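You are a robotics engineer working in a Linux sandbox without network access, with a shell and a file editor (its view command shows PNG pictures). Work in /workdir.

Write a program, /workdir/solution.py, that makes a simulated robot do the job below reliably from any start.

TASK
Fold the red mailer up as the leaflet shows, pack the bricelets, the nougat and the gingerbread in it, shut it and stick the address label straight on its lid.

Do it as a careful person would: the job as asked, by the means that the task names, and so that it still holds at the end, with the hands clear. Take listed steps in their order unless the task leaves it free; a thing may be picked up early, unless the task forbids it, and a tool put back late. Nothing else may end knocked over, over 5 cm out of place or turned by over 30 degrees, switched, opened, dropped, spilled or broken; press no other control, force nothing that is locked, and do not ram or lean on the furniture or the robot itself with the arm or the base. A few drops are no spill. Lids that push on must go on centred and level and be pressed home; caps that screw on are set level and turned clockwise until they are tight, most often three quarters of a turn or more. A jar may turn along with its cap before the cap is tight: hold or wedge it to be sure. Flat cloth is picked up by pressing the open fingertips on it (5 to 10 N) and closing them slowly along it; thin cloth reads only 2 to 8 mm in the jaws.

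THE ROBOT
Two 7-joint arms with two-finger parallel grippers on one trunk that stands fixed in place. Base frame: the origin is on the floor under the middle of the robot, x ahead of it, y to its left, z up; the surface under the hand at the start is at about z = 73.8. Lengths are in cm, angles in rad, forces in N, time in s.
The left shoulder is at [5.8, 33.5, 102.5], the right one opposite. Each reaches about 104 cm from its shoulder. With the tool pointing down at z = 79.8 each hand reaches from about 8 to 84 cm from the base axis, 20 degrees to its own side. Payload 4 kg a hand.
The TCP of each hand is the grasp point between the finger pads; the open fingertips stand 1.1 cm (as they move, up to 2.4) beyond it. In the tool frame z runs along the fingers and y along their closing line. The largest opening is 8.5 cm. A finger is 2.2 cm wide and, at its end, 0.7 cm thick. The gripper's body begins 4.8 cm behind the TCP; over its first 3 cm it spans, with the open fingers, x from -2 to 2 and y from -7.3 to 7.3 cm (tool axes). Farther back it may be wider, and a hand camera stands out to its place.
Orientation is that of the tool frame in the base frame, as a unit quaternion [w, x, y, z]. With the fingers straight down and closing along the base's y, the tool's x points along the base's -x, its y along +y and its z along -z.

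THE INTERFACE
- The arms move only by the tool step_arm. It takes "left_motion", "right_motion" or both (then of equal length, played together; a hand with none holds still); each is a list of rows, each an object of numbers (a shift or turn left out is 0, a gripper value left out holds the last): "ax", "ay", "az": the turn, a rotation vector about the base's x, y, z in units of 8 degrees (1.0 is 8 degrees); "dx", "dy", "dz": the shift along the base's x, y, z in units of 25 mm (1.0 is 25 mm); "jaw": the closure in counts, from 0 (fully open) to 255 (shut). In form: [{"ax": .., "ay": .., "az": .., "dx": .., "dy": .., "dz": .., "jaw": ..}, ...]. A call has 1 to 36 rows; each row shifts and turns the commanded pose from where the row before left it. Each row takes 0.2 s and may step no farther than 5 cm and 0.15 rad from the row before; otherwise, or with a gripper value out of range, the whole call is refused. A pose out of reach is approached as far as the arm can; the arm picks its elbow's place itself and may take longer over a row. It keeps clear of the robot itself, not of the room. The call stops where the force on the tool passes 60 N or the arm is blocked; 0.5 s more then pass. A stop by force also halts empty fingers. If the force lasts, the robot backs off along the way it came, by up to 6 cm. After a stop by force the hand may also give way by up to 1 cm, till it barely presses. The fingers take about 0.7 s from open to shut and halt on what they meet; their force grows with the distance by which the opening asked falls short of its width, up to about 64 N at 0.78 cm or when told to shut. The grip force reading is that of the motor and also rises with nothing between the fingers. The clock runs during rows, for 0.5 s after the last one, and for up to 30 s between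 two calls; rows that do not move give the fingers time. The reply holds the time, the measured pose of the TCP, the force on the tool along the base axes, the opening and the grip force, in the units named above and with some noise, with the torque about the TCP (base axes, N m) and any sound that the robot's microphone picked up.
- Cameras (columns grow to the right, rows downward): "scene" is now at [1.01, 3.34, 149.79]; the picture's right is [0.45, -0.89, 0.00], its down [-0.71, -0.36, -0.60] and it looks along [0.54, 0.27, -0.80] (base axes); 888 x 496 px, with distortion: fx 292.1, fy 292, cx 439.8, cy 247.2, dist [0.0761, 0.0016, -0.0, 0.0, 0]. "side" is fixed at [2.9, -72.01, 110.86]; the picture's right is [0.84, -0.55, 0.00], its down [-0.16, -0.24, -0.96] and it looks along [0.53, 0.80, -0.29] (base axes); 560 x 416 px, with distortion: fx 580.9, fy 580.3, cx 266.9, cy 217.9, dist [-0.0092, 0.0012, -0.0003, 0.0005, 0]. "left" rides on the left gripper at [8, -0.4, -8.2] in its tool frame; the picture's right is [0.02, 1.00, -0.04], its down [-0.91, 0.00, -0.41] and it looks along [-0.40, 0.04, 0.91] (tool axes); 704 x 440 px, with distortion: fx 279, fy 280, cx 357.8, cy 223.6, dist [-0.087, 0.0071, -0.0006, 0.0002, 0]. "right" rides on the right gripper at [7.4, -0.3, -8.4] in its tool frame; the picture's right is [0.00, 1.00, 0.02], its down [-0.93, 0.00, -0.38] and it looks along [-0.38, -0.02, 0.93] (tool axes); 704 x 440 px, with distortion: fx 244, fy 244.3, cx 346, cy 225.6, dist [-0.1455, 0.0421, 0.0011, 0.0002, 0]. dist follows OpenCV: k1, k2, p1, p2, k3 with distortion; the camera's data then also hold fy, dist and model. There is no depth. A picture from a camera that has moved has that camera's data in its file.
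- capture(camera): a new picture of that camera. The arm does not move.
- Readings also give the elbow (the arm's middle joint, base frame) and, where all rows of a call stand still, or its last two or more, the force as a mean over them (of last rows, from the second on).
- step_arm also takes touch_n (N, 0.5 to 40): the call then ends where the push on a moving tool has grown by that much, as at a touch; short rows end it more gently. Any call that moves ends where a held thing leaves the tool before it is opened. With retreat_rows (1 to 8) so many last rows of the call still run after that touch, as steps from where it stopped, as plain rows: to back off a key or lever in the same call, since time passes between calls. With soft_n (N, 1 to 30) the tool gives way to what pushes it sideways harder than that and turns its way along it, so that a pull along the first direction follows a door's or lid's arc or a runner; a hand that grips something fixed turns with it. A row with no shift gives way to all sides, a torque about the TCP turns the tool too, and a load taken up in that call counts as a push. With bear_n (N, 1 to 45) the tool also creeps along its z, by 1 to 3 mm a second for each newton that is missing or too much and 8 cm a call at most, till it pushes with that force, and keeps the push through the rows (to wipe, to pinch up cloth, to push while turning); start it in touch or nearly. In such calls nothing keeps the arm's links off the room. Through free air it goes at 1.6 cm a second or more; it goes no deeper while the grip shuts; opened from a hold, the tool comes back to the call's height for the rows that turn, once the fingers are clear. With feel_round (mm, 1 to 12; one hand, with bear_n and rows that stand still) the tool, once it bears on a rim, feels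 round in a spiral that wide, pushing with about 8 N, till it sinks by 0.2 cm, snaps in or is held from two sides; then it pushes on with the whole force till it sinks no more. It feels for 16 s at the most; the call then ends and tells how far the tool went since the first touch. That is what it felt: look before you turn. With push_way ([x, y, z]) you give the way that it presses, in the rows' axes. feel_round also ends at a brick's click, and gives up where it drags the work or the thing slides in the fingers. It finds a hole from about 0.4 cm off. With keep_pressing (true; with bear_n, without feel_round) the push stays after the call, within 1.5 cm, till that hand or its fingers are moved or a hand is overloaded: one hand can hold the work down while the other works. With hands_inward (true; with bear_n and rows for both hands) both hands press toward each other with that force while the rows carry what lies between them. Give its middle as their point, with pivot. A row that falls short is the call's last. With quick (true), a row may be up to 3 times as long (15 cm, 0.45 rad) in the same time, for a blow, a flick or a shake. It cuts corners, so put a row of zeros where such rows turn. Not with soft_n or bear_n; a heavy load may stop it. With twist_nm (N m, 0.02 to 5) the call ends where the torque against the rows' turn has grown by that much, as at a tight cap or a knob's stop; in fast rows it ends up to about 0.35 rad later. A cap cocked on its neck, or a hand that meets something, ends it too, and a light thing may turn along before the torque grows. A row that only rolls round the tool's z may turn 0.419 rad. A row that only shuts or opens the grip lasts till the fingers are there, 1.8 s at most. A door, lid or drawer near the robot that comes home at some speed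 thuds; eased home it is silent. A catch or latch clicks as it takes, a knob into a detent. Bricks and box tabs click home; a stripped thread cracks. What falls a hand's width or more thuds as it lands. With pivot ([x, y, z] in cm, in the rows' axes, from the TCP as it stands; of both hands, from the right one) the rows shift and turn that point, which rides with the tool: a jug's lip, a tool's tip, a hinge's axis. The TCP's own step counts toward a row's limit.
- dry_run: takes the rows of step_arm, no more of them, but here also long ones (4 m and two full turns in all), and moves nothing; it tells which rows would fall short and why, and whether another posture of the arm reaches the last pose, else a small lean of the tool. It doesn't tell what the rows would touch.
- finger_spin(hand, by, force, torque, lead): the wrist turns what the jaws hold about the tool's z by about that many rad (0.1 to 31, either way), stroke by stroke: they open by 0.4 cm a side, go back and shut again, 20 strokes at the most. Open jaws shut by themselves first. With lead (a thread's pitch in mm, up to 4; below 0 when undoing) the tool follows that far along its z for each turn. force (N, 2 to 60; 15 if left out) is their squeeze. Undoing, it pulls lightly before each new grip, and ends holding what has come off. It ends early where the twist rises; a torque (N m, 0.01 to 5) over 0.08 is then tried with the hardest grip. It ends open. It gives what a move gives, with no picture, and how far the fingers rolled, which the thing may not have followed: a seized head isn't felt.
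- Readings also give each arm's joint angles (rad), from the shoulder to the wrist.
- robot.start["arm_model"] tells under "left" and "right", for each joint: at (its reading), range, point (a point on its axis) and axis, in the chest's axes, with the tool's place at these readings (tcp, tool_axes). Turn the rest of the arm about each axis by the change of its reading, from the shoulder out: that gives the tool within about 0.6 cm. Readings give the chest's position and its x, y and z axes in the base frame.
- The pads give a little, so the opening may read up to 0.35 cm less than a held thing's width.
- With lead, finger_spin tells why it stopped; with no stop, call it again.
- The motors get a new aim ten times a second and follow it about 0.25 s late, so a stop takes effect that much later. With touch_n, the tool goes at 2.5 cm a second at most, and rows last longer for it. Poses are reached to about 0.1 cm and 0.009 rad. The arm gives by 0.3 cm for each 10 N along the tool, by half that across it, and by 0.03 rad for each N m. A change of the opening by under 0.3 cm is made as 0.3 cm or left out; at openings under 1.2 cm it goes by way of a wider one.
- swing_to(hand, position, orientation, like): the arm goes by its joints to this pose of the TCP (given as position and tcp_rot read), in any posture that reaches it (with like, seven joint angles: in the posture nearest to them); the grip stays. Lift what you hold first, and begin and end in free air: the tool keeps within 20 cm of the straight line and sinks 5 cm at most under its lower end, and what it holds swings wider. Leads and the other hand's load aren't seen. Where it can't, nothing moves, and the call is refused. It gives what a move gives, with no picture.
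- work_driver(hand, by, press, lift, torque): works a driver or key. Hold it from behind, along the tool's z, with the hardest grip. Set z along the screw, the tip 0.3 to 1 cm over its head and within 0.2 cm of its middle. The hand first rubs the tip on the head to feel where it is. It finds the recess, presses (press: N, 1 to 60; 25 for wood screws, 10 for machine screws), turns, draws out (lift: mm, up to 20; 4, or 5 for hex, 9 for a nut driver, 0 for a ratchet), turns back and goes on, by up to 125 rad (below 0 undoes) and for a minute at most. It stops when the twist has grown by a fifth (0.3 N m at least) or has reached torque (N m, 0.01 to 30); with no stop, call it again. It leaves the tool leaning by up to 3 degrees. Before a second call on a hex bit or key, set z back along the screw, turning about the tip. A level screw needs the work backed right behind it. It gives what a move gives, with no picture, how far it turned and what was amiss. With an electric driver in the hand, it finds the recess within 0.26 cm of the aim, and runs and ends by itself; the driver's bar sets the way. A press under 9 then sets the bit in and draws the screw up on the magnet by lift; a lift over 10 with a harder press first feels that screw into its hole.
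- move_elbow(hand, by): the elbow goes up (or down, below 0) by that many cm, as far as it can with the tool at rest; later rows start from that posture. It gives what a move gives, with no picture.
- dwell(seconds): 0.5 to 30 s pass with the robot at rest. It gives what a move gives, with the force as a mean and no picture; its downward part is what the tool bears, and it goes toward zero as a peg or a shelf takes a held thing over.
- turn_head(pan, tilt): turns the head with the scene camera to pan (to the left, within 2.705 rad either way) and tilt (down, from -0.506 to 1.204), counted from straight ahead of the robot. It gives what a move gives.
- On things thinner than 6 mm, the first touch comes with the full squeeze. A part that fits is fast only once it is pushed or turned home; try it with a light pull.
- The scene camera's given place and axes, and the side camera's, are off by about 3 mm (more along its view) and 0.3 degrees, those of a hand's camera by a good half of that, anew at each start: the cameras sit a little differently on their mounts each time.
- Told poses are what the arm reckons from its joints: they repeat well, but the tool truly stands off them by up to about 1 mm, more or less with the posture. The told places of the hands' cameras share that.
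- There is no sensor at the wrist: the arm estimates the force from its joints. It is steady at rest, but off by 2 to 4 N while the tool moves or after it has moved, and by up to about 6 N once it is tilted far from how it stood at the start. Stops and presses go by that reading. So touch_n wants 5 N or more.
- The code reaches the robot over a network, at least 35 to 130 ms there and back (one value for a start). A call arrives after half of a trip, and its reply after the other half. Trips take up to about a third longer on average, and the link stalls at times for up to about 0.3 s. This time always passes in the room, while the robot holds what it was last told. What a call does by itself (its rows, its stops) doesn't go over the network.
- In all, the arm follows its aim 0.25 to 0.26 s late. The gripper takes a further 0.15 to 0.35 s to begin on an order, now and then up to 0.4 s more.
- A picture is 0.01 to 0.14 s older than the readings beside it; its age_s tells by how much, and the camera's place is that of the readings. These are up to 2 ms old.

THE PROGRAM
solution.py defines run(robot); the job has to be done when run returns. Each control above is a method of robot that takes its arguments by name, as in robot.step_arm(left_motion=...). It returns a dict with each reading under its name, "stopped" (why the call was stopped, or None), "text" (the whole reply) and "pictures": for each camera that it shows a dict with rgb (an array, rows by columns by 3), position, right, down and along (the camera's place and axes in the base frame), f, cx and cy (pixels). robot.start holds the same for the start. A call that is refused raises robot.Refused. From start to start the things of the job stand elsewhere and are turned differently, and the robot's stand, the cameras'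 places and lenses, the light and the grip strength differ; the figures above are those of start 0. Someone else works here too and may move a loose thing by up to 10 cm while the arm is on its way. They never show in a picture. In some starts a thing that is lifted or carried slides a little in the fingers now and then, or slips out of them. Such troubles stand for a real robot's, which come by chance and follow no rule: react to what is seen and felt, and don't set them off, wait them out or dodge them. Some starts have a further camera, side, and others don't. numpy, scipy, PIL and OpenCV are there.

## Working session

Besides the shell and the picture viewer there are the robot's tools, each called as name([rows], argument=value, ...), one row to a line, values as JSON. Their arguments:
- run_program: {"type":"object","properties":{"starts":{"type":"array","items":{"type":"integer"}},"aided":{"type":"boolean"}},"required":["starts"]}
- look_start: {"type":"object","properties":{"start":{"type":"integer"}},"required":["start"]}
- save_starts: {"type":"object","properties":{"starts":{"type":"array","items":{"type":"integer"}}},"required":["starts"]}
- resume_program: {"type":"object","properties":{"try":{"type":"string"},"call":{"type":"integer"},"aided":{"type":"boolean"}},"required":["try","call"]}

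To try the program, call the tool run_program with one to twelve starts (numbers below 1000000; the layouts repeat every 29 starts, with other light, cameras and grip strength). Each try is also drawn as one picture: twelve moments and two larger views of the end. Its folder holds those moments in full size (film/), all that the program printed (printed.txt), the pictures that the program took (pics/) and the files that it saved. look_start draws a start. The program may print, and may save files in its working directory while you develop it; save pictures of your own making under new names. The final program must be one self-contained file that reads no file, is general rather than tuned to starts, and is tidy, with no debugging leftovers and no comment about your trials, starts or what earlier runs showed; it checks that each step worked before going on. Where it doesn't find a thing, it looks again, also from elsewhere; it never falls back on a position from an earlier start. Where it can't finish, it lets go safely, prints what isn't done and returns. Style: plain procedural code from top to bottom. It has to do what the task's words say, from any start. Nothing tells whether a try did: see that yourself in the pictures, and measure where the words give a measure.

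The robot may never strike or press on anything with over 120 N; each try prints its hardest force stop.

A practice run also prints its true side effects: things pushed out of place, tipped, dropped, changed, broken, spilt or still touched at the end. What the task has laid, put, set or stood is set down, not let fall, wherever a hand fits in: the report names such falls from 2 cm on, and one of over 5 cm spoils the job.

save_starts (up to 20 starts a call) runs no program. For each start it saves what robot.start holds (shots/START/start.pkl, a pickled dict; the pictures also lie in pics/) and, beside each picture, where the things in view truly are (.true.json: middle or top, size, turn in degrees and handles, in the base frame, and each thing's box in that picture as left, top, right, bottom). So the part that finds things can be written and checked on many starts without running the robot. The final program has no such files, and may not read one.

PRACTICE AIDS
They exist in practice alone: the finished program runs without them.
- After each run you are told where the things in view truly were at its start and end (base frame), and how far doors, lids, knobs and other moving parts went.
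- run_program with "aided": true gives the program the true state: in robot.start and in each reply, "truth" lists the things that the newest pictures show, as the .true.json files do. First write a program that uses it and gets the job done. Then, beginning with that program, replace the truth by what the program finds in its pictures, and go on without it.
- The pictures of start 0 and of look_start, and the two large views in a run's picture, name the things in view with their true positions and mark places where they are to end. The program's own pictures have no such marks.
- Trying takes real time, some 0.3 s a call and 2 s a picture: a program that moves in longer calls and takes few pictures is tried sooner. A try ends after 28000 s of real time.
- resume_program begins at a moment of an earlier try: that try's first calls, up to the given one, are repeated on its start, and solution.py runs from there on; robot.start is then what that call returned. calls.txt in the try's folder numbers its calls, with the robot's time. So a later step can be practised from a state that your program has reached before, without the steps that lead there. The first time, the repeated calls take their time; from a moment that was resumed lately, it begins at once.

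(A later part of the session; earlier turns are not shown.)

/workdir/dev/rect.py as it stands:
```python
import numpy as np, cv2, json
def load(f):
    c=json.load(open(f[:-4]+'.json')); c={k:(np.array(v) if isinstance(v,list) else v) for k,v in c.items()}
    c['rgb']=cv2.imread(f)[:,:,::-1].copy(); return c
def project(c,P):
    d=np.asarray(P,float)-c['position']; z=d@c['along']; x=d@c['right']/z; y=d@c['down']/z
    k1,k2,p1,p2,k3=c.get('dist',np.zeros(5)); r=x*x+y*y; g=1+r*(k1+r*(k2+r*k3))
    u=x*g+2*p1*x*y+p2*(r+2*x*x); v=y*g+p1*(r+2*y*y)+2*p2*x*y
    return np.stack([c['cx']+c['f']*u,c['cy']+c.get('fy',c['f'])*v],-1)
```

```bash
cd /workdir && cat src/f_fold.py src/g_lid.py
```

```text
# ---------------------------------------------------------------- front and back walls

OPEN_BOX = {"back": 4, "lid": 5, "tuck": 3}


def park(side):
    return at((side * 26, 4, 22), down(180))


def pinching(side):
    return 0.08 < gap(side) < 0.5


def bring(side, goal, creases=None):
    """Slides the mailer to a place with the hand that is on it."""
    for _ in range(6):
        box = state.box
        if np.hypot(box["x"] - goal["x"], box["y"] - goal["y"]) < 0.6 and abs(wrap(box["yaw"] - goal["yaw"])) < 2:
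            return
        tcp, tool, opening = state.aim[side]
        go(side, *[(placed(place, local(box, tcp)), turn(UP, place["yaw"] - box["yaw"]) @ tool, opening)
                   for place in way_to(goal, box)[1:]], step=1, turn_step=0.05)
        locate(creases)
    raise Trouble("the mailer does not follow the hand")


def press_floor(side):
    """Sets the open fingertips firmly on the blank's floor."""
    for _ in range(3):
        go(side, *[at((side * 3.8, 2.5, z), down(0), OPEN) for z in (12, 1.5)])
        if locate() < 0.7:
            break
    go(side, at((side * 3.8, 2.5, -0.6), down(0), OPEN), step=0.5)


def wall_grip(side):
    return down(-side * 90, side * 0.45)


def pinch_front(side, opening, lead):
    """Takes the front wall from above and stands it upright; it may lean outward by the lead."""
    tool = wall_grip(side)
    go(side, at((side * 7.5, -5.85 - lead, 9.5), tool, opening), at((side * 5, -5.85 - lead, 4.3), tool, opening))
    go(side, *[at((side * 5, -5.85 - lead * g / opening, 4.3), tool, g) for g in span(opening, 0, 1)])
    wait(0.5)
    if pinching(side):
        state.box["front"] = 90
        return True
    leave_front(side)
    return False


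def leave_front(side):
    go(side, here(side, opening=4))
    go(side, here(side, (side * 3, 0, 8)))


def raise_front():
    """Draws the blank over the table's edge, hooks the front wall up from below and takes hold of it."""
    side = state.holder = RIGHT if state.overhang["y"] > 0 else LEFT
    tool, u = down(180, side * 0.1, -0.35), side * 6
    locate()
    press_floor(-side)
    for _ in range(3):
        bring(-side, state.overhang)
        go(side, at((u + side * 12, -8, 14), tool), at((u + side * 5, -12, 9), tool), at((u, -15.2, 2), tool),
           at((u, -13.6, -2.9), tool))
        arc = [(a, np.interp(a, [0, 30], [6.1, 5.6])) for a in span(0, 120, 6)]
        go(side, at((u, -13, -3.1), tool),
           *[at((u, -6.89 - r * cos(a) - 0.1 * sin(a), r * sin(a) - 0.36), tool) for a, r in arc], step=1)
        go(side, at((u, -11, 4.5), tool), at((u, -12, 9.5), tool))
        if pinch_front(side, OPEN, 2.15):
            return
        locate({"front": 20}, SIDES, ({"front": 0}, {"front": 60}))
    raise Trouble("the front wall did not come up")


def crease_back():
    """Swings the floor over the pinned lid, far enough for the back wall to stay up, and slides the box to its place."""
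    side = state.holder

    def swung(angle, radius=11.8):
        wall = np.interp(angle, [90, 150], [90, 115])
        point = (side * 5, 5.85 - radius * cos(angle) - 4.2 * cos(wall), 0.1 + radius * sin(angle) + 4.2 * sin(wall))
        return at(point, turn(X, 90 - wall) @ wall_grip(side))

    go(-side, here(-side, (0, 0, 3)))
    pull = np.clip(state.origin[0] - 41, 0, 8) * state.axes[:, 1]
    state.box.update(x=state.box["x"] - pull[0], y=state.box["y"] - pull[1])
    work_at(state.box)
    go(side, swung(0, 11.7), step=1.5)
    pin = down(side * 90, -side * 0.55, -0.15)
    go(-side, at((-side * 6, 29, 4), pin))
    go(-side, at((-side * 6, 29, -0.2), pin), step=0.6)
    go(side, *[swung(a) for a in span(0, 155, 5)])
    wait(3)
    go(side, *[swung(a) for a in span(155, 90, 6)])
    go(-side, here(-side, (0, 0, 3)), at((-side * 18, 24, 14), pin), at((-side * 30, 16, 22), down(180)))
    go(side, *[swung(a, np.interp(a, [0, 20], [11.7, 12])) for a in span(90, 0, 6)])
    creases = {"back": 12, "lid": 5, "tuck": 3}
    locate(creases, others=({"back": 62}, {"back": 20}))
    if not pinching(side) or state.box["back"] < 45:
        raise Trouble("the back wall did not stay up")
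    bring(side, state.bench, creases)


# ---------------------------------------------------------------- the double side walls

def fold_ears(side):
    """Sweeps both ears of a side well past square, so that they spring back to about square."""
    def behind(end, angle, tool, height, radius=4.0):
        along, normal = vec(side * cos(angle), -end * sin(angle), 0), vec(side * sin(angle), end * cos(angle), 0)
        finger = 0.1 + 1.1 * abs(normal @ tool[:, 0]) + 0.9 * abs(normal @ tool[:, 1])
        return vec(side * 9.07, end * 5.85, height) + radius * along + finger * normal

    def under_wing(angle):
        return down(180, side * np.interp(angle, [60, 125], [1.2, 0.8]), np.interp(angle, [60, 125], [0, -0.45]))

    tool = under_wing(0)
    start = behind(1, 0, tool, 2.3) + vec(side * 0.5, 2.7, 0)
    go(side, at(start - 8 * tool[:, 2] + 12 * UP, tool), at(start - 5 * tool[:, 2], tool), at(start, tool))
    go(side, *[at(behind(1, a, under_wing(a), 2, np.interp(a, [0, 60], [4.5, 4])), under_wing(a))
               for a in span(0, 162, 12)], step=1)
    wait(2)
    tool = under_wing(150)
    go(side, *[at(behind(1, a, tool, 2), tool) for a in span(162, 75, 12)], at((side * 13, 0, 3), tool), step=1.5)
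    tool = down(180, side * 0.35)
    start = behind(-1, -10, tool, 3)
    go(side, at((side * 14, -1, 10), tool), at(start + 7 * UP, tool), at(start, tool))
    go(side, *[at(behind(-1, a, tool, 3), tool) for a in span(0, 148, 12)], step=1)
    wait(2)
    go(side, *[at(behind(-1, a, tool, 3), tool) for a in span(148, 70, 12)], at((side * 14, -3, 10), tool), step=1.5)
    state.box.update({("front ear", side): 82, ("back ear", side): 85})


def stand_back_wall(side):
    """Nudges the back wall upright, or its ear would hold the side wall's top up."""
    tool, pushing = down(180, side * 0.8), down(180, side * 0.8, 0.25)
    aside = at((side * 24, 2, 13), tool)
    go(side, aside)
    for v in (6.4, 5.4, 4.4, None):
        locate({**OPEN_BOX, "back": 10}, [side])
        if state.box["back"] > 82 or v is None:
            return
        go(side, at((side * 21, 15.5, 12), tool), at((side * 9.5, 15.5, 12), tool))
        go(side, at((side * 9.5, v, 12), pushing), step=1)
        go(side, at((side * 9.5, 10, 12), pushing), step=0.3)
        go(side, at((side * 21, 12, 13), tool), aside)


def raise_flap(side, first):
    """Tips the box to get a fingertip under the side flap's end, and lifts the flap upright."""
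    roll, pivot, lean = (12, 15.5, 20) if first else (14, 9.4, 0)
    tool, pivot, foot = down(180, side * 0.42), vec(-side * pivot, 0, 0), vec(0, -5.85, 0.1)
    rest = state.aim[-side]

    def held(tip, wall):
        tipping, leaning = turn(Y, -side * tip), turn(X, wall)
        tcp = pivot + tipping @ (foot + leaning @ (local(state.box, rest[0]) - foot) - pivot)
        return placed(state.box, tcp), state.axes @ tipping @ leaning @ state.axes.T @ rest[1], 0

    def hook(angle, tip=0, shift=(0, 0, 0)):
        end = pivot + turn(Y, -side * tip) @ (vec(side * (9.3 + 14.55 * cos(angle)), -1.5, 14.55 * sin(angle)) - pivot)
        return at(end + 2.6 * tool[:, 2] + 1.35 * side * np.sign(tool[0, 1]) * tool[:, 1] + shift, tool)

    move({-side: [held(roll, 0)], side: [hook(-3, roll, (side * 1.5, 0, 8))]})
    go(side, hook(-3, roll, (side * 1.5, 0, 0)))
    go(side, hook(-3, roll), step=1)
    parts = span(0, 1, 0.15)
    move({-side: [held(roll * (1 - f), lean * min(1, 3 * f)) for f in parts],
          side: [hook(38 * f, roll * (1 - f)) for f in parts]}, step=1)
    go(side, *[hook(a) for a in span(38, 88, 4)])
    go(-side, rest)
    locate({("outer", side): 8}, [-side], ({("outer", side): 88}, {("outer", side): 45}, {("outer", side): 0}))
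    return state.box["outer", side] > 70


def roll_in(side):
    """One finger backs the outer wall while the other rolls the inner wall over; shutting the jaws clicks its tabs home."""
    slanted, upright = down(180, side * 0.42), down(180)
    outer_finger = side * np.sign(upright[0, 1])

    def over(angle, opening):
        radius = np.interp(angle, [0, 90], [4.3, 4.6])
        finger = 0.1 + max(0, 0.7 * cos(angle + 23), 1.35 * cos(angle + 23) - 0.5 * sin(angle + 23))
        u = 9.3 - 0.5 * sin(angle / 2) - radius * sin(angle) + finger * cos(angle)
        z = 7.3 + 0.5 * cos(angle / 2) + radius * cos(angle) + finger * sin(angle)
        return at((side * u, -1.5, z), slanted, opening, -outer_finger)

    def astride(height, opening):
        return at((side * 9.5, -1.5, height), upright, opening, outer_finger)

    go(side, *[over(0, g) for g in span(0, 6.8, 0.5)])
    go(side, *[over(a, 6.8) for a in span(0, 90, 6)])
    go(side, astride(5.2, 4.9), astride(4.5, 4), step=0.15, turn_step=0.04)
    for height in (4.3, 3.6):
        go(side, *[astride(height, g) for g in span(min(gap(side) + 0.5, 3.5), 1.4, 0.35)])
        go(side, (*astride(height, 0.7)[:2], 0))
        wait(1)
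        locked = 0.45 < gap(side) < 0.85
        go(side, at((side * 9.1, -1.5, height), upright, 3))
        if locked:
            break
    go(side, at((side * 9.1, -1.5, 10), upright, 3), at((side * 12, -5, 13), upright, 4))
    return locked


def build_side(side, first):
    """Builds one double wall while the other hand holds the front wall."""
    fold_ears(side)
    for _ in range(3):
        stand_back_wall(side)
        if raise_flap(side, first):
            break
        go(side, here(side, (side * 3, -2, 8)))
    else:
        raise Trouble("the side flap did not come up")
    if not roll_in(side):
        raise Trouble("the side wall's tabs did not lock")
    state.box.update({(name, side): angle for name, angle in
                      (("outer", 90), ("top", 82), ("inner", 98), ("front ear", 90), ("back ear", 90))})


def first_side():
    build_side(-state.holder, True)


def second_side():
    side = state.holder
    leave_front(side)
    go(side, at((side * 24, -6, 16), down(180)))
    for opening, lead in ((4, 0.35), (6, 1.0), (OPEN, 2.15)):
        state.box["front"] = 83
        locate({**OPEN_BOX, "front": 4}, [-side])
        if pinch_front(-side, opening, lead):
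            break
    else:
        raise Trouble("the front wall could not be taken")
    locate(OPEN_BOX, [side])
    build_side(side, False)
    leave_front(-side)
    move({s: [at((s * 24, -6, 16), down(180)), home(s)] for s in SIDES})
    state.box["front"] = 83
    locate({**OPEN_BOX, "front": 4})


# ---------------------------------------------------------------- the lid

FINGERTIPS = np.array([(i * x, j * y, z) for i in (-1, 1) for j in (-1, 1) for x, y, z in ((1.1, 0.7, 0), (0.7, 1.35, -0.5))])


def lid_end(lean, back=84):
    """The middle of the crease between lid and tuck, with the lid leaning forward from upright."""
    return vec(0, 5.85 + 7.2 * cos(back) - 11.4 * sin(lean), 0.1 + 7.2 * sin(back) + 11.4 * cos(lean))


def on_tuck(side, lean=-2.5, tuck=0.0, opening=0.0, radius=3.6):
    """The jaws over the tuck's end, with the tuck leaning forward from upright."""
    point = lid_end(lean) + vec(side * (2.24 + 0.35 * radius), -radius * sin(tuck), radius * cos(tuck))
    return at(point, turn(X, tuck) @ down(-side * 90, side * 0.35), opening)


def fold_wing(side):
    """One hand steadies the lid by its tuck; the other folds a wing far enough in for it to pass the side wall."""
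    def tool(angle):
        return down(180, side * 0.45, np.interp(angle, [60, 165], [0, -0.4]))

    def behind(angle):
        normal = vec(side * sin(angle), cos(angle), 0)
        finger = 0.1 + np.max(-FINGERTIPS @ tool(angle).T @ normal)
        return at(vec(side * (8.5 + 4.6 * cos(angle)), 6.9 - 4.6 * sin(angle), 13.8) + finger * normal, tool(angle))

    creases = {**OPEN_BOX, ("wing", side): 20}
    move({-side: [at((-side * 20, 0, 26), down(180, -side * 0.35), 5)], side: [at((side * 22, 2, 18), tool(0))]})
    for _ in range(3):
        locate(creases, [side])
        go(-side, on_tuck(-side, opening=5, radius=9), on_tuck(-side, opening=5))
        go(-side, *[on_tuck(-side, opening=g) for g in span(5, 0, 1)])
        wait(0.5)
        if pinching(-side):
            break
        go(-side, on_tuck(-side, opening=5, radius=9))
    else:
        raise Trouble("the tuck could not be taken")
    for farthest in (170, 174, 178):
        go(side, at((side * 19, 10.5, 15), tool(0)), *[behind(a) for a in span(-25, farthest, 12)])
        wait(3)
        go(side, *[behind(a) for a in span(farthest, 80, 10)], at((side * 20, 0, 17), tool(0)))
        locate(creases, [side], ({("wing", side): 95}, {("wing", side): 10}))
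        if state.box["wing", side] > 87:
            return
    raise Trouble("a wing did not stay folded")


def fold_wings():
    side = state.holder
    fold_wing(side)
    go(-side, on_tuck(-side, opening=4))
    go(-side, on_tuck(-side, opening=4, radius=9), at((-side * 22, 2, 26), down(180, -side * 0.35)))
    fold_wing(-side)


def side_view(side):
    """Where a hand's camera sees the lid from the side."""
    return at((side * 24, 1, 12), down(side * 90, side * 0.4), OPEN)


def fold_tuck():
    """The hand that is still on the tuck turns it down while the other holds the box by its side wall."""
    side, tool = state.holder, down(180, 0, -0.25)
    u = -side * 9.08
    go(-side, at((-side * 16, -4, 14), tool, 3), at((u, -4.5, 10), tool, 3), at((u, -3.6, 5.3), tool, 3))
    go(-side, at((u, -3.6, 5.3), tool))
    go(side, *[on_tuck(side, -2.5 - 17.5 * f, 75 * f) for f in span(0, 1, 0.1)])
    wait(3)
    go(side, *[on_tuck(side, -20 + 16 * f, 75 - 25 * f) for f in span(0, 1, 0.2)])
    go(side, on_tuck(side, -4, 50, 4))
    go(side, on_tuck(side, -4, 50, 4, 9))
    go(-side, at((u, -3.6, 5.3), tool, 3))
    go(-side, at((u, -4.5, 10), tool, 3), at((-side * 22, -3, 12), tool, 3))
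    go(side, here(side, (side * 18, 2, 0)))
    move({s: [side_view(s)] for s in SIDES})
    locate({**OPEN_BOX, "tuck": 15}, SIDES, ({"tuck": 54}, {"tuck": 10}))
    if state.box["tuck"] < 35:
        raise Trouble("the tuck did not stay folded")


def tuck_in(side):
    """Jaws astride the lid's end curl the tuck in behind the front wall, while the other hand backs the box."""
    def touching(point, pitch, opening, finger):
        tool = turn(X, pitch) @ down(side * 90, side * 0.4)
        return at(point + vec(side * 1.8, -0.4 * sin(pitch), 0.4 * cos(pitch)), tool, opening, finger * np.sign(tool[1, 1]))

    def astride(lean, fold, radius, pitch, opening=None, away=0.0):
        tuck = lean + fold
        away += 0.1 + max(0, 0.7 * cos(tuck - pitch), 1.35 * cos(tuck - pitch) - 0.5 * sin(tuck - pitch))
        point = lid_end(lean, 88) + radius * vec(0, -sin(tuck), cos(tuck)) + away * vec(0, cos(tuck), sin(tuck))
        return touching(point, pitch, opening or radius * sin(fold) / cos(lean - pitch) + 0.2, -1)

    def on_lid(lean, pitch, opening):
        point = lid_end(lean, 88) + 3.3 * vec(0, sin(lean), -cos(lean)) + 0.1 * vec(0, cos(lean), sin(lean))
        return touching(point, pitch, opening, 1)

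    lean, fold = np.clip(state.box["back"] + state.box["lid"] - 90, -10, 50), state.box["tuck"]
    backing = down(0, -side * 0.15, 0.1)
    move({side: [at((side * 20, 6, 28), down(side * 90, side * 0.4), OPEN), astride(lean, 47 - lean, 2.5, 0, OPEN, 5)],
          -side: [at((-side * 24, 8, 14), down(-side * 45), OPEN), at((-side * 24, 12, 12), down(0), OPEN)]})
    go(side, *[astride(lean + (50 - lean) * f, fold + (66 - fold) * f, 2 + 0.8 * f, 0, OPEN) for f in span(0, 1, 0.1)])
    go(-side, at((-side * 18, 11, 6), backing, OPEN), at((0, 10.5, 5), backing, OPEN))
    go(-side, at((0, 7, 5), backing, OPEN), step=1)
    go(side, *[astride(50 + 2 * f, 66 + 44 * f, 2.8 + 0.8 * f, 17 * f) for f in span(0, 1, 0.08)])
    go(side, *[astride(52 + 16 * f, 110 - 6 * f, 3.6 - 0.4 * f, 17 + 10 * f) for f in span(0, 1, 0.2)])
    go(side, on_lid(69, 20, 4.3))
    go(-side, at((0, 11, 8), backing, OPEN), at((-side * 18, 11, 18), backing, OPEN))
    go(side, on_lid(69, 15, 4.6), on_lid(70, 0, 6.5), on_lid(72, 0, OPEN), step=0.5, turn_step=0.06)
    go(side, *[on_lid(a, 0, OPEN) for a in span(72, 93, 2)], touch_n=10)
    go(side, here(side, (side * 3, 0, 9)))


def shut_lid():
    for _ in range(3):
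        tuck_in(state.holder)
        move({side: [side_view(side)] for side in SIDES})
        locate({"front": 3, "back": 3, "lid": 10, "tuck": 10}, SIDES,
               ({"back": 90, "lid": 90, "tuck": 90}, {"back": 88, "lid": 45, "tuck": 60}))
        if state.box["back"] + state.box["lid"] > 172:
            return
    raise Trouble("the lid did not stay shut")
```

```bash
cd /workdir && cat src/h_label.py src/y_run.py src/z_dev.py; cat dev/mk dev/ed.py dev/h.py dev/L
```

```text
# ---------------------------------------------------------------- the label

LID = 7.35
LABEL_SPOT = vec(2, -BAND / 2, LID)
LABEL_GRIP = vec(-2.8, -3.05, 0)


def level_tool(heading, pitch=0.0):
    """Tool axes with the jaws one above the other, pointing that far from +v toward +u."""
    return frame((sin(heading) * cos(pitch), cos(heading) * cos(pitch), -sin(pitch)), (cos(heading), -sin(heading), 0))


def take_label():
    """Pinches the label's overhanging corner and peels it off the feeder."""
    go_home()
    state.label = look_round(spot_label, "label")
    work_at({**state.label, "yaw": -90})
    go(LEFT, at((0, 3, 9), down(180), OPEN))
    seen = measure_label(look(LEFT), state.label)
    if seen["fit"] > 0.6:
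        state.label = seen
    go(LEFT, at((-8, -6, 12), down(180), 2))
    work_at(state.label)
    shoulder = vec(*state.readings["chest position"]) + vec(5.8, 33.5, 0)
    for state.heading in sorted(span(50, 90, 2), key=lambda heading: abs(heading - 70)):
        tool = level_tool(state.heading)
        if 33 < np.linalg.norm(placed(state.label, LABEL_GRIP - 36 * tool[:, 2]) - shoulder) < 67:
            break
    swing(LEFT, at(LABEL_GRIP - 6 * tool[:, 2] + 8 * UP, tool, 2))
    for _ in range(3):
        go(LEFT, at(LABEL_GRIP - 5 * tool[:, 2], tool, 2))
        go(LEFT, at(LABEL_GRIP, tool, 2), step=1)
        go(LEFT, at(LABEL_GRIP, tool))
        go(LEFT, *[at(LABEL_GRIP + shift, tool) for shift in ((0, 0.1, 1), (0.3, 0.5, 2.5), (0.8, 1, 4), (1.5, 2, 6), (1.5, 2, 9))], step=0.6)
        return


def lay_label():
    """Lays the label flat on the lid, squares it, and presses it on."""
    toward = level_tool(state.heading)[:, 2]

    def laying(back, height, pitch):
        return at(LABEL_SPOT + LABEL_GRIP + back * toward + height * UP, level_tool(state.heading, pitch))

    def misplaced():
        guess = {**state.label, **dict(zip("xyz", placed(state.box, LABEL_SPOT + 0.2 * UP))), "yaw": state.box["yaw"]}
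        seen = measure_label(look("scene", RIGHT), guess)
        return local(state.box, placed(seen, (0, 0, 0))) - LABEL_SPOT, wrap(seen["yaw"] - state.box["yaw"]), seen["fit"]

    locate()
    press = down(90)
    move({LEFT: [laying(2, 9, 5)], RIGHT: [at((12, 3, 20), press, OPEN)]})
    go(LEFT, laying(2, 5, 11), laying(1, 3.3, 20), laying(0.3, 1.7, 29), step=0.4)
    misplaced()
    go(RIGHT, at((8, 2, 14), press, 3.5), at((3.5, 0.5, 10), press, 3.5))
    go(RIGHT, at((3.5, 0.5, LID - 0.4), press, 3.5), step=0.4)
    wait(1)
    go(LEFT, here(LEFT, (0, 0, 0.6), 1.5))
    go(LEFT, here(LEFT, -4 * toward), step=0.2)
    go(LEFT, here(LEFT, (-9, 1, 5)))
    for u in (1, -1.8, 6):
        go(RIGHT, here(RIGHT, (0, 0, 2.5)), at((u, 0, LID + 2), press, 5.5))
        go(RIGHT, at((u, 0, LID - 0.4), press, 5.5), step=0.6)
    go(RIGHT, here(RIGHT, (0, 0, 3)), at((0, 3, 22), press, OPEN))
    misplaced()


# ---------------------------------------------------------------- the job

def let_go():
    """Opens both hands and lifts them clear."""
    for side in SIDES:
        try:
            state.aim[side] = (*pose(side), gap(side))
            go(side, here(side, opening=min(gap(side) + 2, OPEN)))
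            go(side, here(side, (0, 0, max(3, state.table + 22 - pose(side)[0][2]))), step=2)
        except (Trouble, state.robot.Refused) as trouble:
            print(f"The {HAND[side]} hand could not be lifted clear: {trouble}")


def run(robot):
    state.robot, state.readings, state.mounts, state.aim = robot, dict(robot.start), {}, {}
    state.table, state.origin, state.axes = 73.8, np.zeros(3), np.eye(3)
    steps = [
        ("find the things", survey),
        ("make room", make_room),
        ("raise the front wall", raise_front),
        ("raise the back wall", crease_back),
        ("build the first side", first_side),
        ("build the second side", second_side),
        ("pack the bricelets", pack, "bricelets"),
        ("pack the nougat", pack, "nougat"),
        ("pack the gingerbread", pack, "gingerbread"),
        ("fold the wings", fold_wings),
        ("fold the tuck", fold_tuck),
        ("shut the lid", shut_lid),
        ("take the label", take_label),
        ("stick the label on", lay_label),
    ]
    for number, (_, step, *arguments) in enumerate(steps):
        try:
            step(*arguments)
        except (Trouble, robot.Refused) as trouble:
            let_go()
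            print(f"Stopped: {trouble}. Not done: " + ", ".join(entry[0] for entry in steps[number:]) + ".")
            return
    print("The mailer is folded, packed, shut and labelled.")


# ================================================================ development wrapper (not part of the final file)
import sys as _sys, pickle as _pk, base64 as _b64, traceback as _tb, zlib as _z
_D = dict(n=0, T={}, step=0, sph={})
np.set_printoptions(precision=2, suppress=True, linewidth=200)
def _log(*a):
    with open('log.txt', 'a') as f: print(*a, file=f)
def _short(n): return ''.join(w[0] for w in n.split()) if ' ' in n else n
def _v(a, k=1): return '(' + ' '.join(f'{x:.{k}f}' for x in a) + ')'
class _Proxy:
    def __init__(s, r): s.r = r; s.start = r.start; s.Refused = r.Refused
    def __getattr__(s, name):
        def call(**kw):
            f = _sys._getframe(1)
            while f.f_code.co_name in ('move', 'go', 'wait', 'swing', 'look', '<listcomp>', '<lambda>'): f = f.f_back
            _D['n'] += 1
            try: r = getattr(s.r, name)(**kw)
            except Exception as e: _log('!REFUSED', name, f.f_code.co_name, f.f_lineno, e); raise
            for t in r.get('truth', []) or []: _D['T'][t['name'].replace('red mailer ', '')] = dict(t, n=_D['n'])
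            if name == 'capture':
                _D['sph'][_D['n']] = robot_spheres(); _pk.dump(_D['sph'], open('spheres.pkl', 'wb')); return r
            state.readings.update(r); _D['moved'] = _D['n']
            hs = [k for k in SIDES if HAND[k] + '_motion' in kw or kw.get('hand') == HAND[k]] or SIDES
            _log(f"#{_D['n']} {f.f_code.co_name}:{f.f_lineno}", *[f"{HAND[k][0].upper()}{_v(fingertips(k))} g{gap(k):.2f}/{r[HAND[k]+'_grip_force']:.0f} F{_v(state.axes.T @ r[HAND[k]+'_contact_force'], 0)}" for k in hs], _truth(_D['n']))
            with open('joints.txt', 'a') as o: print(_D['n'], f.f_code.co_name, *r['left_joint angles'], *r['right_joint angles'], file=o)
            if r['stopped']: _log('!STOP', r['stopped'][:100])
            for l in r['text'].split('\n'):
                if l != 'taken' and not l.startswith(('t:', 'left_', 'right_', 'chest', 'head pan', 'stopped in row')) and 'joints allow' not in l:
                    _log('!TEXT', l[:250], *([r['left_joint angles'], r['right_joint angles']] if 'reach' in l else []))
            return r
        return call
def _truth(since):
    m = _D['T'].get('red mailer')
    if not m or m['n'] < since: return ''
    return f"| {_v(state.axes.T @ (vec(*m['centre']) - state.origin))} {wrap(m['yaw'] - bearing(state.axes[:, 0])):.0f} t{m['tilt']} " + ' '.join(f"{_short(n)}={t['now']:.0f}" for n, t in sorted(_D['T'].items()) if 'now' in t and abs(t['now']) > 1.5 and t['n'] >= since)
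def _show(p, keys=None): return ' '.join(f"{k if isinstance(k, str) else k[0] + str(k[1])}={p[k]:.{2 if k in ('x','y','z','fit','width') else 1}f}" for k in (keys or p) if k in p)
def _wrap(name, after):
    f = globals()[name]
    def g(*a, **k):
        r = f(*a, **k); after(r, *a, **k); return r
    globals()[name] = g
def _thing(n, p, off=0):
    t = _D['T'].get(n)
    return f"| err {_v(placed(p, (0, off, 0)) - t['centre'])} {wrap(p['yaw'] - t['yaw'], 180):.1f} {t['size']} t{t['tilt']}" if t and t['n'] > _D.get('moved', 0) else ''
_wrap('locate', lambda r, creases=None, *a, **k: _log('=box', _show(state.box, ['x', 'y', 'yaw', *(creases or {}), 'fit']), _truth(_D.get('moved', 0))))
_wrap('measure_carton', lambda r, n, *a: _log('=' + n, _show(r), _thing(n, r)))
_wrap('measure_label', lambda r, *a, **k: _log('=label', _show(r), _thing('address label', r, BAND / 2)))
_wrap('find_edge', lambda r, *a: _log('=edge', _show(r)))
_wrap('calibrate', lambda r: _log('=cal', _show(state.box), _v(state.mounts.values()), _D['T'].get('red mailer')))
_wrap('choose_places', lambda r: _log('=places', _show(state.overhang), _show(state.bench)))
_wrap('match_outline', lambda r, v, c, sh, *a: r['fit'] <= 0.6 and sh is mailer and _log('!lowfit', _show(r)))
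def _step(name):
    f = globals()[name]
    def g(*a):
        if _sys._getframe(1).f_code.co_name != 'run': return f(*a)
        i = _D['step']; _D['step'] += 1
        if i < _FROM or i > _TO: return
        if i == _FROM and _STATE:
            d = _pk.loads(_z.decompress(_b64.b64decode(_STATE))); _D['n'] = d.pop('n'); d['readings'].update(state.readings); vars(state).update(d)
        d = {k: v for k, v in vars(state).items() if k != 'robot'}; d['readings'] = {k: v for k, v in d['readings'].items() if k not in ('pictures', 'truth')}
        _pk.dump(dict(d, n=_D['n']), open(f'state{i}.pkl', 'wb'))
        _log(f"STEP {i} {name} {a} call {_D['n']} t {state.readings['t']}", state.readings['left_joint angles'], state.readings['right_joint angles'])
        try: f(*a)
        except Exception: _log('!FAIL', _tb.format_exc()[-700:]); raise
    globals()[name] = g
for _n in _STEPS: _step(_n)
_run = run
def run(robot):
    _run(_Proxy(robot))
#!/usr/bin/env python3
"""dev/mk [final | TO | TRY FROM [TO]] : builds solution.py"""
import sys,glob,re,base64,zlib,pickle
a=sys.argv[1:]; s=''.join(open(f).read() for f in sorted(glob.glob('/workdir/src/[a-y]_*.py')))
if a!=['final']:
    st,fr,to=None,0,99
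    if len(a)==1: to=int(a[0])
    elif a:
        fr=int(a[1]); to=int(a[2]) if len(a)>2 else 99; d=glob.glob(f'/workdir/runs/{a[0]}')[0]; b=open(f'{d}/state{fr}.pkl','rb').read(); st=base64.b64encode(zlib.compress(b)); print('resume',d.split('/')[-1],'call',pickle.loads(b)['n'])
    names=list(dict.fromkeys(re.findall(r'^        \("[^"]+", (\w+)',open('/workdir/src/y_run.py').read(),re.M)))
    s+=f'\n_STATE={st!r}\n_FROM,_TO,_STEPS={fr},{to},{names}\n'+open('/workdir/src/z_dev.py').read()
open('/workdir/solution.py','w').write(s); compile(s,'solution.py','exec')
def sub(f,*pairs):
    import glob
    f=glob.glob(f'/workdir/src/{f}_*.py')[0] if len(f)==1 else f
    s=open(f).read()
    for a,b in pairs:
        assert a in s,(f,a)
        s=s.replace(a,b)
    open(f,'w').write(s)
def put(f,name,text):
    """replace the top-level function `name` by text"""
    import glob,re
    f=glob.glob(f'/workdir/src/{f}_*.py')[0]; s=open(f).read()
    m=re.search(r'^def '+name+r'\(.*?(?=^[^\s)]|\Z)',s,re.M|re.S); assert m,name
    open(f,'w').write(s[:m.start()]+(text.strip('\n')+'\n\n\n' if text.strip() else '')+s[m.end():])
"""offline harness"""
import sys,glob,pickle,time,json; sys.path.insert(0,'/workdir/dev')
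import numpy as np
np.set_printoptions(precision=2,suppress=True,linewidth=200)
for f in sorted(glob.glob('/workdir/src/[a-y]_*.py')): exec(compile(open(f).read(),f,'exec'),globals())
from summ import things
import rect
def startviews(s):
    d=pickle.load(open(f'/workdir/shots/{s}/start.pkl','rb')); state.readings=dict(d); state.mounts={}; state.table=73.8
    return {n:dict(p,name=n,rgb=np.asarray(p['rgb'],np.float32),spheres=robot_spheres()) for n,p in d['pictures'].items()}
def fileview(f):
    c=rect.load(f); return dict(c,name=f.split('_')[-1][:-4],rgb=c['rgb'].astype(np.float32),spheres=np.array([[0,0,-100,1.]]))
def draw(view,polys,scale=2,crop=True,col=(0,255,0),pad=30):
    eye,ax=camera_pose(view,state.mounts); c=dict(view,position=eye,right=ax[:,0],down=ax[:,1],along=ax[:,2])
    im=cv2.resize(view['rgb'].astype(np.uint8),None,fx=scale,fy=scale,interpolation=cv2.INTER_CUBIC); Q=[]
    for p in polys:
        P=np.vstack([np.linspace(a,b,8) for a,b in zip(p,np.roll(p,-1,0))]); d=(P-eye)@ax; P=P[d[:,2]>0.45*np.linalg.norm(d,axis=1)]
        if len(P)<2: continue
        q=(rect.project(c,P)+0.5)*scale-0.5; Q.append(q)
        cv2.polylines(im,[(q*8).astype(np.int32)],False,col,1,cv2.LINE_AA,3)
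    if crop and Q:
        Q=np.vstack(Q); a=np.maximum(Q.min(0)-pad*scale,0).astype(int); b=(Q.max(0)+pad*scale).astype(int); im=im[a[1]:b[1],a[0]:b[0]]
    return im
def sheet(ims,out,cols=3,w=600):
    ims=[cv2.resize(m,None,fx=w/max(m.shape[:2]),fy=w/max(m.shape[:2]),interpolation=cv2.INTER_AREA) for m in ims if m.size]
    h=max(m.shape[0] for m in ims); W=np.zeros((h*((len(ims)+cols-1)//cols),w*cols+2,3),np.uint8)
    for i,m in enumerate(ims): W[h*(i//cols):h*(i//cols)+m.shape[0],w*(i%cols):w*(i%cols)+m.shape[1]]=m
    cv2.imwrite(out,W[:,:,::-1])
def show(p): return ' '.join(f"{k if isinstance(k,str) else k[0]+str(k[1])}={v:.2f}" for k,v in p.items())
#!/bin/bash
ls -d /workdir/runs/* | tail -${1:-1} | head -1
```

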